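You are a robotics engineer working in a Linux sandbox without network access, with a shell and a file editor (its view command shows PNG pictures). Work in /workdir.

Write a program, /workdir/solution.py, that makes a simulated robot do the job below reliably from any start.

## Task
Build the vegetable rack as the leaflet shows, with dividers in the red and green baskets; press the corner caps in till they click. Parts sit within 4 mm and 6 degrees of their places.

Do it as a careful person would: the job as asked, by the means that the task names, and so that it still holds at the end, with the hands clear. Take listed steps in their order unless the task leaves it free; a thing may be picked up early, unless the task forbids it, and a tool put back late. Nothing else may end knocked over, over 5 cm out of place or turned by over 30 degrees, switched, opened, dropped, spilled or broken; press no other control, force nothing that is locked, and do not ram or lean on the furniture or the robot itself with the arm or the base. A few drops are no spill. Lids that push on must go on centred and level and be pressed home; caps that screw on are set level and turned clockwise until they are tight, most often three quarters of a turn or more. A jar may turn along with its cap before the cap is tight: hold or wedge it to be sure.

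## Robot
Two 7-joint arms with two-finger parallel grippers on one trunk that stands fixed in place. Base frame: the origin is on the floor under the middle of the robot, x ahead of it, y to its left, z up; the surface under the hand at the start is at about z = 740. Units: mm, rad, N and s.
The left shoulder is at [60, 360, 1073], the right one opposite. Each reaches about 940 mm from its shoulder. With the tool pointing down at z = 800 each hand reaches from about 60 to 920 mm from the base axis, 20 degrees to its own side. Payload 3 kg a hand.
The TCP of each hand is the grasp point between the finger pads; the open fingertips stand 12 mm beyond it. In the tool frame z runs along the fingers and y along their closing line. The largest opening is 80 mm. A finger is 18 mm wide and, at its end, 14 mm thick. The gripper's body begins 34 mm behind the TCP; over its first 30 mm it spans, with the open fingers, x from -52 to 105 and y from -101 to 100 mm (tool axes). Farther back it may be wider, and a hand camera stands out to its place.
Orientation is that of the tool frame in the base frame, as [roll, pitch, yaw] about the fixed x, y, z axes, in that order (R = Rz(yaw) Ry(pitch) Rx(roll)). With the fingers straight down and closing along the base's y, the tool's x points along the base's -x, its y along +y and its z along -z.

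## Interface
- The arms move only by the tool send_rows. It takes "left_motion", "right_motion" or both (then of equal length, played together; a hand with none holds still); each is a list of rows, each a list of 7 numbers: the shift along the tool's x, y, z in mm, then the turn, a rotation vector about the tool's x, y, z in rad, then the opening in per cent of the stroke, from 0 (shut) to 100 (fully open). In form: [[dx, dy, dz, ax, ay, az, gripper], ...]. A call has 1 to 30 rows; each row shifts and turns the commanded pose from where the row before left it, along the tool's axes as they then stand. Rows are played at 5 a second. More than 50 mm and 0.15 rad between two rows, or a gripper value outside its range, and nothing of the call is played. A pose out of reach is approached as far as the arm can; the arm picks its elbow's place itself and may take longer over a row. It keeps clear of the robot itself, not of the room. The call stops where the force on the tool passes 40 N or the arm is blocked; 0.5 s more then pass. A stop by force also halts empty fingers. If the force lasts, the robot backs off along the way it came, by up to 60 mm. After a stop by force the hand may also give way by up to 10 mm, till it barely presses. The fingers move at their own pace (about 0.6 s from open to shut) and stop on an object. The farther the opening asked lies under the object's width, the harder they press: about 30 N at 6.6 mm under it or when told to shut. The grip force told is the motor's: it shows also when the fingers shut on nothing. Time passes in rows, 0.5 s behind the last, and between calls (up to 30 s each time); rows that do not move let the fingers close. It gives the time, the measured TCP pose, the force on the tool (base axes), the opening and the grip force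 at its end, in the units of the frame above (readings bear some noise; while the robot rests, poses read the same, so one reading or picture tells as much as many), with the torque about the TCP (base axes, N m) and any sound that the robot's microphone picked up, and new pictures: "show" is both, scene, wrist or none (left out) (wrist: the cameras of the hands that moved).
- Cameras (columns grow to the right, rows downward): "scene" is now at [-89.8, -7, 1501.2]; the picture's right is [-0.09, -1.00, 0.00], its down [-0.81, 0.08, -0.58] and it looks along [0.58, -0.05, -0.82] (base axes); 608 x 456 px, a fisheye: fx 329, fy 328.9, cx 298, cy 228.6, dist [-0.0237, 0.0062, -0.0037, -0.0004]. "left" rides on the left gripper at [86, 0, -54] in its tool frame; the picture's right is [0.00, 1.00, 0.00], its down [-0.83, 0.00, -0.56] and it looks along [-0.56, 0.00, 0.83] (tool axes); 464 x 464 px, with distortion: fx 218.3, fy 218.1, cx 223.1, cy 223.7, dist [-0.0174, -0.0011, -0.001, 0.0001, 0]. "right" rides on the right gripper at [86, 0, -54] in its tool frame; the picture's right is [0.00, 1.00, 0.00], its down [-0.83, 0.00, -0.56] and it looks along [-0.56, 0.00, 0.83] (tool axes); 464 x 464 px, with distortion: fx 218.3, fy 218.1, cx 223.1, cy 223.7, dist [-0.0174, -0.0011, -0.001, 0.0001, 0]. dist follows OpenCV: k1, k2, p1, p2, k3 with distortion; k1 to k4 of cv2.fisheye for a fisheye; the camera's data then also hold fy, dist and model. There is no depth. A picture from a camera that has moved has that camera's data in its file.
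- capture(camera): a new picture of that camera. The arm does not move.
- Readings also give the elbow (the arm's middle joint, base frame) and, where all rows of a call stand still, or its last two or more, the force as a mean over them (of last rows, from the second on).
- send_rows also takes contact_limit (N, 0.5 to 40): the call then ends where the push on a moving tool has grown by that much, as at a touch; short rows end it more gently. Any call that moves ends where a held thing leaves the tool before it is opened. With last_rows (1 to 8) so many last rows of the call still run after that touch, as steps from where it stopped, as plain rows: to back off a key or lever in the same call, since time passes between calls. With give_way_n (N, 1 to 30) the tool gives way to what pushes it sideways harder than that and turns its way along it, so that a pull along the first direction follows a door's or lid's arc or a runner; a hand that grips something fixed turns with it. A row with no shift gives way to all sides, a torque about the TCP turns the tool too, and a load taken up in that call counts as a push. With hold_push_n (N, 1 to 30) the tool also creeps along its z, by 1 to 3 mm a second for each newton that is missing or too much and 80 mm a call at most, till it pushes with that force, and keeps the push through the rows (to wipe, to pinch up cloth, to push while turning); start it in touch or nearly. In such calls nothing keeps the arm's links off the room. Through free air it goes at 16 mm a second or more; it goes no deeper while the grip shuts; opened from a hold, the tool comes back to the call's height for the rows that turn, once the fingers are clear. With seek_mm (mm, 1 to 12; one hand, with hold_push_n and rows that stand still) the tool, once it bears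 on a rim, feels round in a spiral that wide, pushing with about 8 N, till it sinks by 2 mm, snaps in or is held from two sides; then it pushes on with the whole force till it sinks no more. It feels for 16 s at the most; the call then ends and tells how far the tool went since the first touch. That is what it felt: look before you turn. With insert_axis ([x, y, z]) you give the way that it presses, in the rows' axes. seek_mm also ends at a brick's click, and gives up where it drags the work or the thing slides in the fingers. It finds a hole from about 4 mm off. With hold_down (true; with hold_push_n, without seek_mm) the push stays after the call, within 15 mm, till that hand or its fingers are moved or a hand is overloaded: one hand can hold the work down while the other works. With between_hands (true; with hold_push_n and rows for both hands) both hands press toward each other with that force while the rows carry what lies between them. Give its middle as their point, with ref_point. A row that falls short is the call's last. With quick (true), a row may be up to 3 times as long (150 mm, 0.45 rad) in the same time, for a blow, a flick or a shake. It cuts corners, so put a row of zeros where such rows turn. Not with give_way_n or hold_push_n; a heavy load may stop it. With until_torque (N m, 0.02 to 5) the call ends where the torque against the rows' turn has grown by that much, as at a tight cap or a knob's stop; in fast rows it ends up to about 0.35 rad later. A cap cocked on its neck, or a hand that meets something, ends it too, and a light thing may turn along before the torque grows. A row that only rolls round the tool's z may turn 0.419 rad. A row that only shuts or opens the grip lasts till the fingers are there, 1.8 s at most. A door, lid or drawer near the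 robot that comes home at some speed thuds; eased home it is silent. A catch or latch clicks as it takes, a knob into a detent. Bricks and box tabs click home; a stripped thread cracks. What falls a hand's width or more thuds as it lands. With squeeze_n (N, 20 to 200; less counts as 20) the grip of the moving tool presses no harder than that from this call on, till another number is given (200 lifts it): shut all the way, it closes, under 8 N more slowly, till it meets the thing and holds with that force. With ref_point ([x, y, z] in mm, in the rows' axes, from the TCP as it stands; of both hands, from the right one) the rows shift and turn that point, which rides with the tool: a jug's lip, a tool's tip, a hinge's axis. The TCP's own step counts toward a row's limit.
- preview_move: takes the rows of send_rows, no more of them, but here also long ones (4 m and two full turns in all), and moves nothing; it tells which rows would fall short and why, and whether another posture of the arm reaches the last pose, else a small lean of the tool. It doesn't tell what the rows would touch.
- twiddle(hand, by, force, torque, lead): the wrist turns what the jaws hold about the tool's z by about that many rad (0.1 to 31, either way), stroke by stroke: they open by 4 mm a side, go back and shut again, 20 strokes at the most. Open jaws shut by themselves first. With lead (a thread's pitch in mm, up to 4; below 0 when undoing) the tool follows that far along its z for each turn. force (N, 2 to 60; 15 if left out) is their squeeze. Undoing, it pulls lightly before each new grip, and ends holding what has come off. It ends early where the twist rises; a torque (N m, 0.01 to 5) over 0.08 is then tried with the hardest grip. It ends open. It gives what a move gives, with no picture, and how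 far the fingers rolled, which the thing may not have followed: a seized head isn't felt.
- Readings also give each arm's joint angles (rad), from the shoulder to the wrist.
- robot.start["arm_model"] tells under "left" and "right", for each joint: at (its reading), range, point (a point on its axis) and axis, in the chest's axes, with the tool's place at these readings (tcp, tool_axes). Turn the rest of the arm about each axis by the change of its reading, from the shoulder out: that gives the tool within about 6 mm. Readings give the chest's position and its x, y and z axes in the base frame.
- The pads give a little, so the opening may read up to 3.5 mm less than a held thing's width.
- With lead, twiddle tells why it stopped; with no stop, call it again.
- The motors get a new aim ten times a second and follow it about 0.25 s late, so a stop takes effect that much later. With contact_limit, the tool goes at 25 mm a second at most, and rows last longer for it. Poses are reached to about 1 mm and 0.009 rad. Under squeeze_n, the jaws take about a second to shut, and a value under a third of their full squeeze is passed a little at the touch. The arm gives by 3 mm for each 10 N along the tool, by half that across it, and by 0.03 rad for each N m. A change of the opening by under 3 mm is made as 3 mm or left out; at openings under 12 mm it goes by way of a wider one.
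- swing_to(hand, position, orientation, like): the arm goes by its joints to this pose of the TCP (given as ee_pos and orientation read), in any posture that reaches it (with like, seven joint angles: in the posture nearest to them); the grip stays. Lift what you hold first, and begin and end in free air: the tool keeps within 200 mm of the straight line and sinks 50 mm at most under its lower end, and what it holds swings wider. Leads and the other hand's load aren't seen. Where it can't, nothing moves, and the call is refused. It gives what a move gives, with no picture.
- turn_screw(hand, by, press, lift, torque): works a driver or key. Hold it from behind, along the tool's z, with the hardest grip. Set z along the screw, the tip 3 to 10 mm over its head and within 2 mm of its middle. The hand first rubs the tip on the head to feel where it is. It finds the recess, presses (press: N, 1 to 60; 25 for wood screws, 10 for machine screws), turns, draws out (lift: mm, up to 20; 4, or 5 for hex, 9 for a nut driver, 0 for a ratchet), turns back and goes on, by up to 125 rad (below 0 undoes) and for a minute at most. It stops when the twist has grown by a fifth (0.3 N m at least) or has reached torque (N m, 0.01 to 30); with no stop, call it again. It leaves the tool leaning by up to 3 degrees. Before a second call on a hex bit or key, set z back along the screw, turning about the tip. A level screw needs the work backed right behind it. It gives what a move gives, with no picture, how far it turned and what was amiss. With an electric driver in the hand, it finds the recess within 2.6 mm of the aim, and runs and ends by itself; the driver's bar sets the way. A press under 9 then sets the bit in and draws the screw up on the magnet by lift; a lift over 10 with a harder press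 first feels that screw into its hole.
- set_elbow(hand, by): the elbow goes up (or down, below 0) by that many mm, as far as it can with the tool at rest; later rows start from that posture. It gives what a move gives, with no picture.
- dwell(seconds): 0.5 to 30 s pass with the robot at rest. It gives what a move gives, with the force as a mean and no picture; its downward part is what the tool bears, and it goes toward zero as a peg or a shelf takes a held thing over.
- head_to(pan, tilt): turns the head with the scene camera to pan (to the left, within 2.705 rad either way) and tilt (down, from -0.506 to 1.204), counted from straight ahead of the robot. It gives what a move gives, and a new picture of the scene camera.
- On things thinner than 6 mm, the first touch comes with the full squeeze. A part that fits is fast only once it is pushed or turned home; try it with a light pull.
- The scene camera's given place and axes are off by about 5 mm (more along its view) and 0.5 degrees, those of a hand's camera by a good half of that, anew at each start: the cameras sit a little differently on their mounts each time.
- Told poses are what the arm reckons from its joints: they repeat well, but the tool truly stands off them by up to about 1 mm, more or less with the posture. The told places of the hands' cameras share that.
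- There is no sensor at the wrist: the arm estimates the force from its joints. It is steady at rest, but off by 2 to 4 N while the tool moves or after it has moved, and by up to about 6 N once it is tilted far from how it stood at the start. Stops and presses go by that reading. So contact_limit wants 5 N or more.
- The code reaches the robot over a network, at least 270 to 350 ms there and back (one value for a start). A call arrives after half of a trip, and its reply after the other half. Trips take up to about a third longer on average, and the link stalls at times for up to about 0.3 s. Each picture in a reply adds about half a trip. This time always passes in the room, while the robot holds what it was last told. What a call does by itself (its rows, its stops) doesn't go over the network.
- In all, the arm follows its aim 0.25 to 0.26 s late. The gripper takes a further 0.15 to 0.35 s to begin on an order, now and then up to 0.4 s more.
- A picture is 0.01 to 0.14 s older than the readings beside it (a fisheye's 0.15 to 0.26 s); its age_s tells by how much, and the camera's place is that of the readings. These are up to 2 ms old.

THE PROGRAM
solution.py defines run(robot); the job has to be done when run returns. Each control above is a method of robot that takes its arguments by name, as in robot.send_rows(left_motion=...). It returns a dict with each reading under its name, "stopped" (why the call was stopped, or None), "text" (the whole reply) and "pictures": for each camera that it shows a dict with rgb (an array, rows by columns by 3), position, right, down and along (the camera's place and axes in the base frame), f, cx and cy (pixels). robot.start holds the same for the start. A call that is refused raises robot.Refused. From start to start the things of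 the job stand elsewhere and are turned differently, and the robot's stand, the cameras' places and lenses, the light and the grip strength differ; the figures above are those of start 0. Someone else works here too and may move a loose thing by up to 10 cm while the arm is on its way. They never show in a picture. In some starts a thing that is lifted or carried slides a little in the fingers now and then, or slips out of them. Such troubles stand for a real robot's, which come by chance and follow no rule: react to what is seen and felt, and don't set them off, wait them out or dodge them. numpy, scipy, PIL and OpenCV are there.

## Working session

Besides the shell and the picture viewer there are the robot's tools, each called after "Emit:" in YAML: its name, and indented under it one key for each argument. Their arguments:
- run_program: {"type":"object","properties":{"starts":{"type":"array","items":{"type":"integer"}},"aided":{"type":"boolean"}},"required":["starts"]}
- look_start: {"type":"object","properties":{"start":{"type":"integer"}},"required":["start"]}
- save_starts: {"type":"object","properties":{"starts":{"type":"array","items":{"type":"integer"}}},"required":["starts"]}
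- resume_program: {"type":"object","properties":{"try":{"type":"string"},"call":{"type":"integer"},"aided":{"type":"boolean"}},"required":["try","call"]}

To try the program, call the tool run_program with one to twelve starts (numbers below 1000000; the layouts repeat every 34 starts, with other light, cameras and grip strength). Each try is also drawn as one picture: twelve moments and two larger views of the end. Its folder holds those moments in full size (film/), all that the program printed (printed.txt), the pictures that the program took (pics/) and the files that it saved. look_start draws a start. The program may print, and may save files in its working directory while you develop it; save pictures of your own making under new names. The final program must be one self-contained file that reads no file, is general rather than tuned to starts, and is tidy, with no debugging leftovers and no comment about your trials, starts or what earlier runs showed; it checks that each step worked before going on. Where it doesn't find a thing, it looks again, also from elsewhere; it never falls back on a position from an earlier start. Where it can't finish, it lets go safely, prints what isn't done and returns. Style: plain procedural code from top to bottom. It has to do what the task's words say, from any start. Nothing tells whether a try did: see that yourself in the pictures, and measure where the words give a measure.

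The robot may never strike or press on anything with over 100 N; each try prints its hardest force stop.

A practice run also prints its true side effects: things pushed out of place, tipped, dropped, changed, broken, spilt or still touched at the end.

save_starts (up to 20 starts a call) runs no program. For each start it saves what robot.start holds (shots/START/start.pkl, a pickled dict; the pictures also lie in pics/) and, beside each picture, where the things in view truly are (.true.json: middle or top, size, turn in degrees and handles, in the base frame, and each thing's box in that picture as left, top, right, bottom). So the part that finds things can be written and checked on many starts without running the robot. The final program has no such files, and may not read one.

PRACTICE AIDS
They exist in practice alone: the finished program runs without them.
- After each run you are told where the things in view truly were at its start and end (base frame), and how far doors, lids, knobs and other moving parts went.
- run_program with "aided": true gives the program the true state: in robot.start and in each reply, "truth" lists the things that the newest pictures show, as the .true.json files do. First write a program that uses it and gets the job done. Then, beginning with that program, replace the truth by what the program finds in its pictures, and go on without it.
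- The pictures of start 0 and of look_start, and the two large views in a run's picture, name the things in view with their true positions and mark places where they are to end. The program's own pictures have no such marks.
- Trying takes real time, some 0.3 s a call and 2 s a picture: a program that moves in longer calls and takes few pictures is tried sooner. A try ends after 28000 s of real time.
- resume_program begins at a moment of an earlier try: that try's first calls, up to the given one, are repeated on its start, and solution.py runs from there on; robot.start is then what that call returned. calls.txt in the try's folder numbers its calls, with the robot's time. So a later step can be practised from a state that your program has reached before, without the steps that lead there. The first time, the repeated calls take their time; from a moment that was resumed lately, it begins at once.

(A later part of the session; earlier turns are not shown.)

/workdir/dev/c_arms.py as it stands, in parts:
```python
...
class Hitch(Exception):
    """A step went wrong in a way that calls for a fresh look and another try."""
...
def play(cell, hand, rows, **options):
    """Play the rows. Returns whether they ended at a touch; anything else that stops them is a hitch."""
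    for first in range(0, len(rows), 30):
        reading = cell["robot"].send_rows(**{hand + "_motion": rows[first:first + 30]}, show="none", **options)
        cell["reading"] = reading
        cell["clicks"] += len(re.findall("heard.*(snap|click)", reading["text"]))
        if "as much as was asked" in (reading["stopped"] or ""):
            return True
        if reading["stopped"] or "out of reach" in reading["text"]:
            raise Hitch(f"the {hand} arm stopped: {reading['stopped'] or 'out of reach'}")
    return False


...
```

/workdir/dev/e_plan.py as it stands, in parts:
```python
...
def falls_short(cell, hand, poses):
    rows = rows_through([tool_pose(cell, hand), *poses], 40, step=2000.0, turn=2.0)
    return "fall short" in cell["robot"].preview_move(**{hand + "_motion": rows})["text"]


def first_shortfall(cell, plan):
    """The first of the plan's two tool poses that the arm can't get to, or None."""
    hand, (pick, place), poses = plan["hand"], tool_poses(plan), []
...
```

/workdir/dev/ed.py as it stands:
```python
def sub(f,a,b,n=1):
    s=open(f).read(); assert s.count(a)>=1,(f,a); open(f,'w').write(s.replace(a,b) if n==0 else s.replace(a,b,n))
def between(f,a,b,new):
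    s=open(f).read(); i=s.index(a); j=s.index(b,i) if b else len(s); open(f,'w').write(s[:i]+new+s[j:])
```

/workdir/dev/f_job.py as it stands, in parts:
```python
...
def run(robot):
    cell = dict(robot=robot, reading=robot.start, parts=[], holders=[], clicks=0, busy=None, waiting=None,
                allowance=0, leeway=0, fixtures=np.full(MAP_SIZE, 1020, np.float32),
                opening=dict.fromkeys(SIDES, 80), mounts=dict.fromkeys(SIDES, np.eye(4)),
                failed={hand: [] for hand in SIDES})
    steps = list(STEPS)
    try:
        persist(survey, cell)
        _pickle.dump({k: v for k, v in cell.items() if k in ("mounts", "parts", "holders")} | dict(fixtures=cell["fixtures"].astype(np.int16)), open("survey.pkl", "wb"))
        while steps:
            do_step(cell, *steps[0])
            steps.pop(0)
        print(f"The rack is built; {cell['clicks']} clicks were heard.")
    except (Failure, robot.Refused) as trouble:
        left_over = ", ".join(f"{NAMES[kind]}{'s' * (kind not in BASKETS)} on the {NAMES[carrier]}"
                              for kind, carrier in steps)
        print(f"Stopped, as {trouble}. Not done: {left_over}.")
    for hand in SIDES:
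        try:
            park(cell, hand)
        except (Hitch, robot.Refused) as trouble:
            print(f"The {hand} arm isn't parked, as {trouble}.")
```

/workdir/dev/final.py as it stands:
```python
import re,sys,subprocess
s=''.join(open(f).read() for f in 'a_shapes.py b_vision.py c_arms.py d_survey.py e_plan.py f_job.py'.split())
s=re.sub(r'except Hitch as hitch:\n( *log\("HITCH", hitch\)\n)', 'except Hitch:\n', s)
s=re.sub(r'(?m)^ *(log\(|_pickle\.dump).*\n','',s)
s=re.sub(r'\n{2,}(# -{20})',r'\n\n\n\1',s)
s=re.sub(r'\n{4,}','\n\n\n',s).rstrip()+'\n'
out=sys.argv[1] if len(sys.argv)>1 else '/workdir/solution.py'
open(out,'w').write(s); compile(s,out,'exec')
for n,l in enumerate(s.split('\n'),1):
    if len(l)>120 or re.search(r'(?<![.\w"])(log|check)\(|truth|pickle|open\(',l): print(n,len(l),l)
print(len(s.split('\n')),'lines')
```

Emit:
run_program:
  starts: [355,389,381,382,383,384,385,386,387,388,390,391]
  aided: true

```text
start 355: the program ran to its end; ended at 797 s after 304 calls; force stops 0; side effects: none; picture: runs/044_start355/film.png
truly, at the start (base frame, mm): yellow rack basket middle [670.0, 245.0, 777.0], turned -90.0 degrees; green rack basket middle [718.0, -282.0, 777.0], turned -164.0 degrees; rack post middle [535.0, 120.0, 800.0], turned -90.0 degrees; rack post middle [535.0, 185.0, 800.0], turned -90.0 degrees; rack post middle [465.0, 120.0, 800.0], turned -90.0 degrees; rack post middle [465.0, 185.0, 800.0], turned -90.0 degrees; rack post middle [535.0, -180.0, 800.0], turned -90.0 degrees; rack post middle [535.0, -245.0, 800.0], turned -90.0 degrees; rack post middle [465.0, -180.0, 800.0], turned -90.0 degrees; rack post middle [465.0, -245.0, 800.0], turned -90.0 degrees; basket divider middle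 [500.0, 45.0, 780.0], turned -90.0 degrees; basket divider middle [500.0, -5.0, 780.0], turned -90.0 degrees; basket divider middle [500.0, -55.0, 780.0], turned -90.0 degrees; basket divider middle [500.0, -105.0, 780.0], turned -90.0 degrees; corner cap middle [422.0, 155.0, 765.0], turned 116.0 degrees; corner cap middle [770.0, 121.0, 753.0], turned 68.0 degrees
truly, at the end (base frame, mm): yellow rack basket middle [671.0, -29.0, 895.0], turned -90.0 degrees; green rack basket middle [672.0, -29.0, 1005.0], turned -90.0 degrees; rack post middle [613.0, -132.0, 840.0], turned -120.0 degrees; rack post middle [613.0, 73.0, 840.0], turned -90.0 degrees; rack post middle [729.0, 73.0, 840.0], turned -75.0 degrees; rack post middle [614.0, 73.0, 950.0], turned -90.0 degrees; rack post middle [613.0, -132.0, 950.0], turned -76.0 degrees; rack post middle [730.0, 73.0, 950.0], turned -105.0 degrees; basket divider middle [672.0, 6.0, 1012.0], turned -90.0 degrees; basket divider middle [671.0, -66.0, 1012.0], turned -90.0 degrees; corner cap middle [730.0, 73.0, 1032.0], turned 86.0 degrees; corner cap middle [614.0, 74.0, 1032.0], turned -68.0 degrees; corner cap middle [613.0, -132.0, 1032.0], turned -141.0 degrees; corner cap middle [729.0, -133.0, 1032.0], turned 4.0 degrees
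The rack is built; 4 clicks were heard.

start 389: the program ran to its end; ended at 805 s after 319 calls; force stops 0; side effects: none; picture: runs/044_start389/film.png
truly, at the start (base frame, mm): yellow rack basket middle [670.0, 245.0, 777.0], turned -90.0 degrees; green rack basket middle [718.0, -282.0, 777.0], turned -164.0 degrees; rack post middle [535.0, 120.0, 800.0], turned -90.0 degrees; rack post middle [535.0, 185.0, 800.0], turned -90.0 degrees; rack post middle [465.0, 120.0, 800.0], turned -90.0 degrees; rack post middle [465.0, 185.0, 800.0], turned -90.0 degrees; rack post middle [535.0, -180.0, 800.0], turned -90.0 degrees; rack post middle [535.0, -245.0, 800.0], turned -90.0 degrees; rack post middle [465.0, -180.0, 800.0], turned -90.0 degrees; rack post middle [465.0, -245.0, 800.0], turned -90.0 degrees; basket divider middle [500.0, 45.0, 780.0], turned -90.0 degrees; basket divider middle [500.0, -5.0, 780.0], turned -90.0 degrees; basket divider middle [500.0, -55.0, 780.0], turned -90.0 degrees; basket divider middle [500.0, -105.0, 780.0], turned -90.0 degrees; corner cap middle [422.0, 155.0, 765.0], turned 116.0 degrees; corner cap middle [770.0, 121.0, 753.0], turned 68.0 degrees
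truly, at the end (base frame, mm): yellow rack basket middle [670.0, -30.0, 895.0], turned -90.0 degrees; green rack basket middle [671.0, -30.0, 1005.0], turned -90.0 degrees; rack post middle [613.0, -133.0, 840.0], turned -120.0 degrees; rack post middle [612.0, 73.0, 840.0], turned -75.0 degrees; rack post middle [728.0, 73.0, 840.0], turned -89.0 degrees; rack post middle [613.0, -133.0, 950.0], turned -90.0 degrees; rack post middle [612.0, 73.0, 950.0], turned -74.0 degrees; rack post middle [728.0, 74.0, 950.0], turned -105.0 degrees; basket divider middle [670.0, 7.0, 1012.0], turned -90.0 degrees; basket divider middle [671.0, -65.0, 1012.0], turned -90.0 degrees; corner cap middle [728.0, 74.0, 1032.0], turned 102.0 degrees; corner cap middle [612.0, 73.0, 1032.0], turned -66.0 degrees; corner cap middle [613.0, -133.0, 1032.0], turned -140.0 degrees; corner cap middle [729.0, -132.0, 1032.0], turned 6.0 degrees
Trying again, as the right arm stopped: stopped in row 4 (right hand): the held thing left the tool; the commanded pose is now the measured one.
The rack is built; 4 clicks were heard.

start 381: the program ran to its end; ended at 691 s after 276 calls; force stops 0; side effects: none; picture: runs/044_start381/film.png
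truly, at the start (base frame, mm): yellow rack basket middle [679.0, 283.0, 777.0], turned -116.0 degrees; green rack basket middle [727.0, -350.0, 777.0], turned 96.0 degrees; rack post middle [535.0, 120.0, 800.0], turned -90.0 degrees; rack post middle [535.0, 185.0, 800.0], turned -90.0 degrees; rack post middle [465.0, 120.0, 800.0], turned -90.0 degrees; rack post middle [465.0, 185.0, 800.0], turned -90.0 degrees; rack post middle [535.0, -180.0, 800.0], turned -90.0 degrees; rack post middle [535.0, -245.0, 800.0], turned -90.0 degrees; rack post middle [465.0, -180.0, 800.0], turned -90.0 degrees; rack post middle [465.0, -245.0, 800.0], turned -90.0 degrees; basket divider middle [500.0, 45.0, 780.0], turned -90.0 degrees; basket divider middle [500.0, -5.0, 780.0], turned -90.0 degrees; basket divider middle [500.0, -55.0, 780.0], turned -90.0 degrees; basket divider middle [500.0, -105.0, 780.0], turned -90.0 degrees; corner cap middle [512.0, 355.0, 765.0], turned -176.0 degrees; corner cap middle [435.0, 315.0, 765.0], turned 164.0 degrees
truly, at the end (base frame, mm): yellow rack basket middle [671.0, -29.0, 895.0], turned -90.0 degrees; green rack basket middle [672.0, -28.0, 1005.0], turned 90.0 degrees; rack post middle [614.0, 75.0, 840.0], turned -91.0 degrees; rack post middle [729.0, 74.0, 840.0], turned -105.0 degrees; rack post middle [614.0, 75.0, 950.0], turned -76.0 degrees; rack post middle [730.0, 74.0, 950.0], turned -90.0 degrees; rack post middle [612.0, -131.0, 840.0], turned -90.0 degrees; rack post middle [613.0, -131.0, 950.0], turned -90.0 degrees; basket divider middle [672.0, 9.0, 1012.0], turned -90.0 degrees; basket divider middle [671.0, 8.0, 792.0], turned -90.0 degrees; basket divider middle [670.0, -64.0, 792.0], turned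 -91.0 degrees; basket divider middle [672.0, -64.0, 1012.0], turned -90.0 degrees; corner cap middle [615.0, 75.0, 1032.0], turned 78.0 degrees; corner cap middle [731.0, 75.0, 1032.0], turned 149.0 degrees; corner cap middle [729.0, -131.0, 1032.0], turned -29.0 degrees; corner cap middle [613.0, -131.0, 1032.0], turned 91.0 degrees
The rack is built; 4 clicks were heard.

start 382: the program ran to its end; ended at 897 s after 340 calls; force stops 0; side effects: none; picture: runs/044_start382/film.png
truly, at the start (base frame, mm): yellow rack basket middle [620.0, 195.0, 777.0], turned -90.0 degrees; green rack basket middle [643.0, -399.0, 777.0], turned -140.0 degrees; rack post middle [485.0, 70.0, 800.0], turned -90.0 degrees; rack post middle [485.0, 135.0, 800.0], turned -90.0 degrees; rack post middle [415.0, 70.0, 800.0], turned -90.0 degrees; rack post middle [415.0, 135.0, 800.0], turned -90.0 degrees; rack post middle [485.0, -230.0, 800.0], turned -90.0 degrees; rack post middle [485.0, -295.0, 800.0], turned -90.0 degrees; rack post middle [415.0, -230.0, 800.0], turned -90.0 degrees; rack post middle [415.0, -295.0, 800.0], turned -90.0 degrees; basket divider middle [450.0, -5.0, 780.0], turned -90.0 degrees; basket divider middle [450.0, -55.0, 780.0], turned -90.0 degrees; basket divider middle [450.0, -105.0, 780.0], turned -90.0 degrees; basket divider middle [450.0, -155.0, 780.0], turned -90.0 degrees; corner cap middle [391.0, 282.0, 765.0], turned -149.0 degrees; corner cap middle [493.0, 250.0, 765.0], turned 108.0 degrees
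truly, at the end (base frame, mm): yellow rack basket middle [620.0, -81.0, 895.0], turned -90.0 degrees; green rack basket middle [621.0, -81.0, 1005.0], turned -90.0 degrees; rack post middle [562.0, 22.0, 840.0], turned -105.0 degrees; rack post middle [678.0, 22.0, 840.0], turned -105.0 degrees; rack post middle [563.0, 22.0, 950.0], turned -105.0 degrees; rack post middle [679.0, 22.0, 950.0], turned -75.0 degrees; rack post middle [562.0, -184.0, 840.0], turned -90.0 degrees; rack post middle [563.0, -184.0, 950.0], turned -90.0 degrees; basket divider middle [622.0, -45.0, 1012.0], turned -90.0 degrees; basket divider middle [620.0, -117.0, 792.0], turned -90.0 degrees; basket divider middle [621.0, -117.0, 1012.0], turned -90.0 degrees; corner cap middle [679.0, 22.0, 1032.0], turned -149.0 degrees; corner cap middle [563.0, 22.0, 1032.0], turned 48.0 degrees; corner cap middle [563.0, -184.0, 1032.0], turned 56.0 degrees; corner cap middle [679.0, -184.0, 1032.0], turned -138.0 degrees; chai holder middle [480.0, 740.0, 749.0], turned -90.0 degrees
The rack is built; 4 clicks were heard.

start 383: the program ran to its end; ended at 727 s after 300 calls; force stops 0; side effects: none; picture: runs/044_start383/film.png
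truly, at the start (base frame, mm): yellow rack basket middle [518.0, 315.0, 777.0], turned -105.0 degrees; green rack basket middle [568.0, -280.0, 777.0], turned 28.0 degrees; rack post middle [385.0, 120.0, 800.0], turned -90.0 degrees; rack post middle [385.0, 185.0, 800.0], turned -90.0 degrees; rack post middle [315.0, 120.0, 800.0], turned -90.0 degrees; rack post middle [315.0, 185.0, 800.0], turned -90.0 degrees; rack post middle [385.0, -180.0, 800.0], turned -90.0 degrees; rack post middle [385.0, -245.0, 800.0], turned -90.0 degrees; rack post middle [315.0, -180.0, 800.0], turned -90.0 degrees; rack post middle [315.0, -245.0, 800.0], turned -90.0 degrees; basket divider middle [350.0, 45.0, 780.0], turned -90.0 degrees; basket divider middle [350.0, -5.0, 780.0], turned -90.0 degrees; basket divider middle [350.0, -55.0, 780.0], turned -90.0 degrees; basket divider middle [350.0, -105.0, 780.0], turned -90.0 degrees; corner cap middle [261.0, 152.0, 753.0], turned 129.0 degrees; corner cap middle [292.0, 288.0, 765.0], turned 37.0 degrees
truly, at the end (base frame, mm): yellow rack basket middle [520.0, -28.0, 895.0], turned -90.0 degrees; green rack basket middle [521.0, -28.0, 1005.0], turned 90.0 degrees; rack post middle [463.0, 75.0, 840.0], turned -90.0 degrees; rack post middle [579.0, 74.0, 840.0], turned -91.0 degrees; rack post middle [463.0, 75.0, 950.0], turned -90.0 degrees; rack post middle [579.0, 74.0, 950.0], turned -105.0 degrees; rack post middle [461.0, -131.0, 840.0], turned -90.0 degrees; rack post middle [462.0, -131.0, 950.0], turned -75.0 degrees; basket divider middle [521.0, 8.0, 1012.0], turned -90.0 degrees; basket divider middle [519.0, -64.0, 792.0], turned -91.0 degrees; basket divider middle [520.0, -64.0, 1012.0], turned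 -90.0 degrees; corner cap middle [463.0, 75.0, 1032.0], turned 68.0 degrees; corner cap middle [579.0, 74.0, 1032.0], turned 8.0 degrees; corner cap middle [578.0, -132.0, 1032.0], turned 25.0 degrees; corner cap middle [462.0, -131.0, 1032.0], turned 130.0 degrees; chai holder middle [380.0, 790.0, 749.0], turned -90.0 degrees
Trying again, as the right arm stopped: stopped in row 4 (right hand): the held thing left the tool; the commanded pose is now the measured one.
The rack is built; 4 clicks were heard.

start 384: the program ran to its end; ended at 734 s after 283 calls; force stops 0; side effects: none; picture: runs/044_start384/film.png
truly, at the start (base frame, mm): yellow rack basket middle [548.0, 374.0, 777.0], turned 77.0 degrees; green rack basket middle [606.0, -233.0, 777.0], turned 57.0 degrees; rack post middle [385.0, 220.0, 800.0], turned -90.0 degrees; rack post middle [385.0, 285.0, 800.0], turned -90.0 degrees; rack post middle [315.0, 220.0, 800.0], turned -90.0 degrees; rack post middle [315.0, 285.0, 800.0], turned -90.0 degrees; rack post middle [385.0, -80.0, 800.0], turned -90.0 degrees; rack post middle [385.0, -145.0, 800.0], turned -90.0 degrees; rack post middle [315.0, -80.0, 800.0], turned -90.0 degrees; rack post middle [315.0, -145.0, 800.0], turned -90.0 degrees; basket divider middle [350.0, 145.0, 780.0], turned -90.0 degrees; basket divider middle [350.0, 95.0, 780.0], turned -90.0 degrees; basket divider middle [350.0, 45.0, 780.0], turned -90.0 degrees; basket divider middle [350.0, -5.0, 780.0], turned -90.0 degrees; corner cap middle [303.0, 433.0, 765.0], turned 85.0 degrees; corner cap middle [399.0, 408.0, 765.0], turned -78.0 degrees
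truly, at the end (base frame, mm): yellow rack basket middle [519.0, 69.0, 895.0], turned -90.0 degrees; green rack basket middle [519.0, 69.0, 1005.0], turned 90.0 degrees; rack post middle [462.0, 172.0, 840.0], turned -90.0 degrees; rack post middle [461.0, 172.0, 950.0], turned -90.0 degrees; rack post middle [577.0, 172.0, 950.0], turned -120.0 degrees; rack post middle [462.0, -34.0, 840.0], turned -90.0 degrees; rack post middle [462.0, -34.0, 950.0], turned -75.0 degrees; basket divider middle [518.0, 105.0, 1012.0], turned -90.0 degrees; basket divider middle [520.0, 105.0, 792.0], turned -90.0 degrees; basket divider middle [520.0, 33.0, 792.0], turned -90.0 degrees; basket divider middle [520.0, 33.0, 1012.0], turned -89.0 degrees; corner cap middle [577.0, 172.0, 1032.0], turned 55.0 degrees; corner cap middle [461.0, 172.0, 1032.0], turned -137.0 degrees; corner cap middle [578.0, -34.0, 1032.0], turned 62.0 degrees; corner cap middle [462.0, -34.0, 1032.0], turned -32.0 degrees; enamel tumbler middle [545.0, 785.0, 778.0], turned -90.0 degrees
The rack is built; 4 clicks were heard.

start 385: the program ran to its end; ended at 815 s after 306 calls; force stops 0; side effects: none; picture: runs/044_start385/film.png
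truly, at the start (base frame, mm): yellow rack basket middle [570.0, 295.0, 777.0], turned -90.0 degrees; green rack basket middle [640.0, -308.0, 777.0], turned -134.0 degrees; rack post middle [435.0, 170.0, 800.0], turned -90.0 degrees; rack post middle [435.0, 235.0, 800.0], turned -90.0 degrees; rack post middle [365.0, 170.0, 800.0], turned -90.0 degrees; rack post middle [365.0, 235.0, 800.0], turned -90.0 degrees; rack post middle [435.0, -130.0, 800.0], turned -90.0 degrees; rack post middle [435.0, -195.0, 800.0], turned -90.0 degrees; rack post middle [365.0, -130.0, 800.0], turned -90.0 degrees; rack post middle [365.0, -195.0, 800.0], turned -90.0 degrees; basket divider middle [400.0, 95.0, 780.0], turned -90.0 degrees; basket divider middle [400.0, 45.0, 780.0], turned -90.0 degrees; basket divider middle [400.0, -5.0, 780.0], turned -90.0 degrees; basket divider middle [400.0, -55.0, 780.0], turned -90.0 degrees; corner cap middle [454.0, 362.0, 765.0], turned -23.0 degrees; corner cap middle [306.0, 67.0, 753.0], turned 37.0 degrees
truly, at the end (base frame, mm): yellow rack basket middle [572.0, 19.0, 895.0], turned -90.0 degrees; green rack basket middle [572.0, 19.0, 1005.0], turned -90.0 degrees; rack post middle [514.0, 122.0, 950.0], turned -90.0 degrees; rack post middle [630.0, 122.0, 950.0], turned -89.0 degrees; rack post middle [514.0, -84.0, 950.0], turned -105.0 degrees; rack post middle [513.0, 122.0, 840.0], turned -60.0 degrees; rack post middle [513.0, -84.0, 840.0], turned -75.0 degrees; basket divider middle [571.0, 55.0, 1012.0], turned -90.0 degrees; basket divider middle [571.0, 55.0, 792.0], turned -90.0 degrees; basket divider middle [571.0, -17.0, 792.0], turned -90.0 degrees; basket divider middle [573.0, -17.0, 1012.0],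 turned -90.0 degrees; corner cap middle [514.0, 122.0, 1032.0], turned -113.0 degrees; corner cap middle [630.0, -84.0, 1032.0], turned 81.0 degrees; corner cap middle [514.0, -84.0, 1032.0], turned -168.0 degrees; corner cap middle [630.0, 122.0, 1032.0], turned 75.0 degrees; chai holder middle [430.0, 840.0, 749.0], turned -90.0 degrees
Trying again, as the cap wasn't seen where it had been.
The rack is built; 4 clicks were heard.

start 386: the program ran to its end; ended at 977 s after 370 calls; force stops 0; side effects: none; picture: runs/044_start386/film.png
truly, at the start (base frame, mm): yellow rack basket middle [670.0, 245.0, 777.0], turned -90.0 degrees; green rack basket middle [666.0, -391.0, 777.0], turned -102.0 degrees; rack post middle [535.0, 120.0, 800.0], turned -90.0 degrees; rack post middle [535.0, 185.0, 800.0], turned -90.0 degrees; rack post middle [465.0, 120.0, 800.0], turned -90.0 degrees; rack post middle [465.0, 185.0, 800.0], turned -90.0 degrees; rack post middle [535.0, -180.0, 800.0], turned -90.0 degrees; rack post middle [535.0, -245.0, 800.0], turned -90.0 degrees; rack post middle [465.0, -180.0, 800.0], turned -90.0 degrees; rack post middle [465.0, -245.0, 800.0], turned -90.0 degrees; basket divider middle [500.0, 45.0, 780.0], turned -90.0 degrees; basket divider middle [500.0, -5.0, 780.0], turned -90.0 degrees; basket divider middle [500.0, -55.0, 780.0], turned -90.0 degrees; basket divider middle [500.0, -105.0, 780.0], turned -90.0 degrees; corner cap middle [405.0, 318.0, 753.0], turned 61.0 degrees; corner cap middle [575.0, 82.0, 765.0], turned 179.0 degrees
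truly, at the end (base frame, mm): yellow rack basket middle [671.0, -31.0, 895.0], turned -90.0 degrees; green rack basket middle [671.0, -31.0, 1005.0], turned -90.0 degrees; rack post middle [612.0, -134.0, 840.0], turned -121.0 degrees; rack post middle [613.0, 72.0, 840.0], turned -102.0 degrees; rack post middle [612.0, -134.0, 950.0], turned -91.0 degrees; rack post middle [613.0, 72.0, 950.0], turned -75.0 degrees; rack post middle [729.0, 72.0, 950.0], turned -91.0 degrees; basket divider middle [670.0, 6.0, 1012.0], turned -90.0 degrees; basket divider middle [669.0, -68.0, 792.0], turned -91.0 degrees; basket divider middle [670.0, -67.0, 1012.0], turned -90.0 degrees; corner cap middle [729.0, 72.0, 1032.0], turned 75.0 degrees; corner cap middle [613.0, 73.0, 1032.0], turned 103.0 degrees; corner cap middle [612.0, -133.0, 1032.0], turned 154.0 degrees; corner cap middle [728.0, -134.0, 1032.0], turned 113.0 degrees
Trying again, as the left arm stopped: stopped in row 9 (left hand): the held thing left the tool; the commanded pose is now the measured one.
Trying again, as the left arm stopped: stopped in row 12 (left hand): the held thing left the tool; the commanded pose is now the measured one.
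The rack is built; 4 clicks were heard.

start 387: the program ran to its end; ended at 889 s after 339 calls; force stops 0; side effects: none; picture: runs/044_start387/film.png
truly, at the start (base frame, mm): yellow rack basket middle [620.0, 345.0, 777.0], turned -90.0 degrees; green rack basket middle [698.0, -223.0, 777.0], turned 72.0 degrees; rack post middle [485.0, 220.0, 800.0], turned -90.0 degrees; rack post middle [485.0, 285.0, 800.0], turned -90.0 degrees; rack post middle [415.0, 220.0, 800.0], turned -90.0 degrees; rack post middle [415.0, 285.0, 800.0], turned -90.0 degrees; rack post middle [485.0, -80.0, 800.0], turned -90.0 degrees; rack post middle [485.0, -145.0, 800.0], turned -90.0 degrees; rack post middle [415.0, -80.0, 800.0], turned -90.0 degrees; rack post middle [415.0, -145.0, 800.0], turned -90.0 degrees; basket divider middle [450.0, 145.0, 780.0], turned -90.0 degrees; basket divider middle [450.0, 95.0, 780.0], turned -90.0 degrees; basket divider middle [450.0, 45.0, 780.0], turned -90.0 degrees; basket divider middle [450.0, -5.0, 780.0], turned -90.0 degrees; corner cap middle [355.0, 376.0, 753.0], turned 130.0 degrees; corner cap middle [449.0, 425.0, 765.0], turned -140.0 degrees
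truly, at the end (base frame, mm): yellow rack basket middle [619.0, 70.0, 895.0], turned -90.0 degrees; green rack basket middle [620.0, 71.0, 1005.0], turned 90.0 degrees; rack post middle [561.0, 173.0, 840.0], turned -90.0 degrees; rack post middle [677.0, 173.0, 840.0], turned -104.0 degrees; rack post middle [561.0, 174.0, 950.0], turned -92.0 degrees; rack post middle [677.0, 174.0, 950.0], turned -137.0 degrees; rack post middle [561.0, -33.0, 840.0], turned -75.0 degrees; rack post middle [677.0, -33.0, 840.0], turned -91.0 degrees; rack post middle [561.0, -32.0, 950.0], turned -74.0 degrees; rack post middle [677.0, -32.0, 950.0], turned -105.0 degrees; basket divider middle [620.0, 107.0, 1012.0], turned -90.0 degrees; basket divider middle [619.0, 106.0, 792.0], turned -90.0 degrees; basket divider middle [619.0, 33.0, 792.0], turned -90.0 degrees; basket divider middle [619.0, 35.0, 1012.0], turned -90.0 degrees; corner cap middle [678.0, -32.0, 1032.0], turned -7.0 degrees; corner cap middle [561.0, 174.0, 1032.0], turned 116.0 degrees
Trying again, as the left arm stopped: stopped in row 7 (left hand): the held thing left the tool; the commanded pose is now the measured one.
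Trying again, as the left arm stopped: stopped in row 4 (left hand): the held thing left the tool; the commanded pose is now the measured one.
The rack is built; 4 clicks were heard.

start 388: the program ran to its end; ended at 925 s after 349 calls; force stops 0; side effects: none; picture: runs/044_start388/film.png
truly, at the start (base frame, mm): yellow rack basket middle [595.0, 357.0, 777.0], turned -83.0 degrees; green rack basket middle [607.0, -312.0, 777.0], turned 58.0 degrees; rack post middle [435.0, 170.0, 800.0], turned -90.0 degrees; rack post middle [435.0, 235.0, 800.0], turned -90.0 degrees; rack post middle [365.0, 170.0, 800.0], turned -90.0 degrees; rack post middle [365.0, 235.0, 800.0], turned -90.0 degrees; rack post middle [435.0, -130.0, 800.0], turned -90.0 degrees; rack post middle [435.0, -195.0, 800.0], turned -90.0 degrees; rack post middle [365.0, -130.0, 800.0], turned -90.0 degrees; rack post middle [365.0, -195.0, 800.0], turned -90.0 degrees; basket divider middle [400.0, 95.0, 780.0], turned -90.0 degrees; basket divider middle [400.0, 45.0, 780.0], turned -90.0 degrees; basket divider middle [400.0, -5.0, 780.0], turned -90.0 degrees; basket divider middle [400.0, -55.0, 780.0], turned -90.0 degrees; corner cap middle [340.0, 275.0, 765.0], turned 174.0 degrees; corner cap middle [305.0, 322.0, 753.0], turned -130.0 degrees
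truly, at the end (base frame, mm): yellow rack basket middle [571.0, 19.0, 895.0], turned -89.0 degrees; green rack basket middle [571.0, 20.0, 1005.0], turned 91.0 degrees; rack post middle [512.0, 122.0, 950.0], turned -89.0 degrees; rack post middle [628.0, 123.0, 950.0], turned -74.0 degrees; rack post middle [630.0, -83.0, 950.0], turned -179.0 degrees; rack post middle [512.0, 122.0, 840.0], turned -59.0 degrees; rack post middle [514.0, -85.0, 840.0], turned -75.0 degrees; rack post middle [514.0, -84.0, 950.0], turned -89.0 degrees; basket divider middle [570.0, 55.0, 1012.0], turned -89.0 degrees; basket divider middle [572.0, -17.0, 792.0], turned -89.0 degrees; basket divider middle [572.0, -17.0, 1012.0], turned -89.0 degrees; corner cap middle [512.0, 122.0, 1032.0], turned 130.0 degrees; corner cap middle [628.0, 123.0, 1032.0], turned -114.0 degrees; corner cap middle [630.0, -83.0, 1032.0], turned -106.0 degrees; corner cap middle [514.0, -84.0, 1032.0], turned 66.0 degrees; chai holder middle [430.0, 840.0, 749.0], turned -90.0 degrees
Trying again, as the left arm stopped: stopped in row 9 (left hand): the held thing left the tool; the commanded pose is now the measured one.
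Trying again, as the cap needs a new grip.
The rack is built; 4 clicks were heard.

start 390: the program ran to its end; ended at 914 s after 355 calls; force stops 0; side effects: none; picture: runs/044_start390/film.png
truly, at the start (base frame, mm): yellow rack basket middle [520.0, 295.0, 777.0], turned -90.0 degrees; green rack basket middle [526.0, -306.0, 777.0], turned 88.0 degrees; rack post middle [385.0, 170.0, 800.0], turned -90.0 degrees; rack post middle [385.0, 235.0, 800.0], turned -90.0 degrees; rack post middle [315.0, 170.0, 800.0], turned -90.0 degrees; rack post middle [315.0, 235.0, 800.0], turned -90.0 degrees; rack post middle [385.0, -130.0, 800.0], turned -90.0 degrees; rack post middle [385.0, -195.0, 800.0], turned -90.0 degrees; rack post middle [315.0, -130.0, 800.0], turned -90.0 degrees; rack post middle [315.0, -195.0, 800.0], turned -90.0 degrees; basket divider middle [350.0, 95.0, 780.0], turned -90.0 degrees; basket divider middle [350.0, 45.0, 780.0], turned -90.0 degrees; basket divider middle [350.0, -5.0, 780.0], turned -90.0 degrees; basket divider middle [350.0, -55.0, 780.0], turned -90.0 degrees; corner cap middle [397.0, 354.0, 765.0], turned 135.0 degrees; corner cap middle [256.0, 321.0, 753.0], turned 21.0 degrees
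truly, at the end (base frame, mm): yellow rack basket middle [521.0, 20.0, 895.0], turned -90.0 degrees; green rack basket middle [522.0, 19.0, 1005.0], turned 90.0 degrees; rack post middle [579.0, 123.0, 840.0], turned -76.0 degrees; rack post middle [463.0, 123.0, 950.0], turned -105.0 degrees; rack post middle [579.0, 123.0, 950.0], turned -104.0 degrees; rack post middle [463.0, 123.0, 840.0], turned -75.0 degrees; rack post middle [463.0, -83.0, 840.0], turned -75.0 degrees; rack post middle [463.0, -83.0, 950.0], turned -90.0 degrees; rack post middle [579.0, -83.0, 950.0], turned -76.0 degrees; basket divider middle [522.0, 56.0, 1012.0], turned -90.0 degrees; basket divider middle [521.0, -17.0, 1012.0], turned -90.0 degrees; corner cap middle [580.0, 122.0, 1032.0], turned 148.0 degrees; corner cap middle [579.0, -84.0, 1032.0], turned -86.0 degrees; corner cap middle [463.0, -83.0, 1032.0], turned -95.0 degrees; corner cap middle [464.0, 123.0, 1032.0], turned -19.0 degrees; enamel tumbler middle [545.0, 735.0, 778.0], turned -90.0 degrees
The rack is built; 4 clicks were heard.

start 391: the program ran to its end; ended at 735 s after 290 calls; force stops 0; side effects: none; picture: runs/044_start391/film.png
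truly, at the start (base frame, mm): yellow rack basket middle [520.0, 245.0, 777.0], turned -90.0 degrees; green rack basket middle [540.0, -391.0, 777.0], turned 100.0 degrees; rack post middle [385.0, 120.0, 800.0], turned -90.0 degrees; rack post middle [385.0, 185.0, 800.0], turned -90.0 degrees; rack post middle [315.0, 120.0, 800.0], turned -90.0 degrees; rack post middle [315.0, 185.0, 800.0], turned -90.0 degrees; rack post middle [385.0, -180.0, 800.0], turned -90.0 degrees; rack post middle [385.0, -245.0, 800.0], turned -90.0 degrees; rack post middle [315.0, -180.0, 800.0], turned -90.0 degrees; rack post middle [315.0, -245.0, 800.0], turned -90.0 degrees; basket divider middle [350.0, 45.0, 780.0], turned -90.0 degrees; basket divider middle [350.0, -5.0, 780.0], turned -90.0 degrees; basket divider middle [350.0, -55.0, 780.0], turned -90.0 degrees; basket divider middle [350.0, -105.0, 780.0], turned -90.0 degrees; corner cap middle [398.0, 286.0, 765.0], turned -104.0 degrees; corner cap middle [253.0, 140.0, 753.0], turned 131.0 degrees
truly, at the end (base frame, mm): yellow rack basket middle [521.0, -30.0, 895.0], turned -90.0 degrees; green rack basket middle [521.0, -31.0, 1005.0], turned 90.0 degrees; rack post middle [463.0, 73.0, 840.0], turned -91.0 degrees; rack post middle [463.0, 72.0, 950.0], turned -90.0 degrees; rack post middle [579.0, 72.0, 950.0], turned -104.0 degrees; rack post middle [578.0, 73.0, 840.0], turned -75.0 degrees; rack post middle [463.0, -133.0, 840.0], turned -75.0 degrees; rack post middle [463.0, -134.0, 950.0], turned -75.0 degrees; basket divider middle [521.0, 6.0, 1012.0], turned -90.0 degrees; basket divider middle [520.0, -66.0, 792.0], turned -90.0 degrees; basket divider middle [520.0, -67.0, 1012.0], turned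 -90.0 degrees; corner cap middle [463.0, 72.0, 1032.0], turned 91.0 degrees; corner cap middle [579.0, 72.0, 1032.0], turned 130.0 degrees; corner cap middle [463.0, -134.0, 1032.0], turned -144.0 degrees; corner cap middle [579.0, -134.0, 1032.0], turned -68.0 degrees; chai holder middle [380.0, 790.0, 749.0], turned -90.0 degrees
The rack is built; 4 clicks were heard.
```

```bash
cd /workdir/dev; mkdir -p old/r044 && cp ?_*.py old/r044/; python3 - <<'E'
from ed import *
sub('c_arms.py','''        reading = cell["robot"].send_rows(**{hand + "_motion": rows[first:first + 30]}, show="none", **options)
        cell["reading"] = reading
''','''        try:
            reading = cell["robot"].send_rows(**{hand + "_motion": rows[first:first + 30]}, show="none", **options)
        except cell["robot"].Refused as refusal:
            raise Hitch(f"the {hand} arm's move was refused: {refusal}") from refusal
        cell["reading"] = reading
''')
sub('e_plan.py','''    return "fall short" in cell["robot"].preview_move(**{hand + "_motion": rows})["text"]
''','''    try:
        return "fall short" in cell["robot"].preview_move(**{hand + "_motion": rows})["text"]
    except cell["robot"].Refused:
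        return True
''')
sub('f_job.py','''        except (Hitch, robot.Refused) as trouble:''','''        except Hitch as trouble:''')
sub('f_job.py','''allowance=0, leeway=0, fixtures''','''allowance=0, leeway=0, doubt=0, fixtures''')
E
python3 final.py; python3 -m pyflakes /workdir/solution.py 2>&1 | head; grep -n "#" /workdir/solution.py | cut -c1-150; sed -n '/^def run/,$p' /workdir/solution.py
```

```text
1518 33 def lay_open(cell, parts, seats):
1736 lines
python3.13: No module named pyflakes
19:# ---------------------------------------------------------------- the kit's measures
45:# ---------------------------------------------------------------- poses
113:# ---------------------------------------------------------------- shapes
114:# An edge sample is (point, normal of one face, normal of the other, is it on the outline).
115:# It shows where just one of its faces looks at the camera; a crease always shows.
215:# The top of each kind's holder, in the frame of a part that stands in it.
224:# ---------------------------------------------------------------- pictures
226:# For each kind: the step that counts as a clear outline, and weights on log red, green, blue and 1.
227:# The least of these sums sets the kind off from its surroundings.
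313:# ---------------------------------------------------------------- matching shapes to pictures
473:# ---------------------------------------------------------------- finding parts
482:# The ways in which each kind can rest on a level surface, and points well inside its body.
601:# ---------------------------------------------------------------- the arms' geometry
677:# ---------------------------------------------------------------- keeping clear
764:# ---------------------------------------------------------------- moving and looking
873:# ---------------------------------------------------------------- knowing where the parts are
1085:# ---------------------------------------------------------------- choosing a grip
1087:# How high a carried part is kept above things: high enough for it to slide in the jaws, where the arm's reach allows.
1090:# turns: those that leave the part as it was.  grips: tool poses in its frame, each with a cost.
1091:# opening and width: of the jaws round it and on it.  slant: the most that their line may slope.
1092:# lookout: the height for a last look before gripping.  depth: how far it goes into its seat.
1093:# slips: how far it may come to lie off its grip, along and about the level line between the jaws,
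1094:# their closing line and the way down; the likeliest case first.
1121:# A post that has fallen over may also be taken from its side, with the fingertips, anywhere along its length.
1127:# Grips to pass a part on to the other hand: a flat divider across its edges, an upturned cap by its pin.
1128:# shown: how the part is turned when the hands meet.
1136:# Ways to stand the shut fingers behind a part that they are to push: low, or high enough to clear a ring.
1272:# ---------------------------------------------------------------- moving one part
1471:# ---------------------------------------------------------------- parts that lie awkwardly
1656:# ---------------------------------------------------------------- the leaflet's steps
def run(robot):
    cell = dict(robot=robot, reading=robot.start, parts=[], holders=[], clicks=0, busy=None, waiting=None,
                allowance=0, leeway=0, doubt=0, fixtures=np.full(MAP_SIZE, 1020, np.float32),
                opening=dict.fromkeys(SIDES, 80), mounts=dict.fromkeys(SIDES, np.eye(4)),
                failed={hand: [] for hand in SIDES})
    steps = list(STEPS)
    try:
        persist(survey, cell)
        while steps:
            do_step(cell, *steps[0])
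            steps.pop(0)
        print(f"The rack is built; {cell['clicks']} clicks were heard.")
    except (Failure, robot.Refused) as trouble:
        left_over = ", ".join(f"{NAMES[kind]}{'s' * (kind not in BASKETS)} on the {NAMES[carrier]}"
                              for kind, carrier in steps)
        print(f"Stopped, as {trouble}. Not done: {left_over}.")
    for hand in SIDES:
        try:
            park(cell, hand)
        except Hitch as trouble:
            print(f"The {hand} arm isn't parked, as {trouble}.")
```

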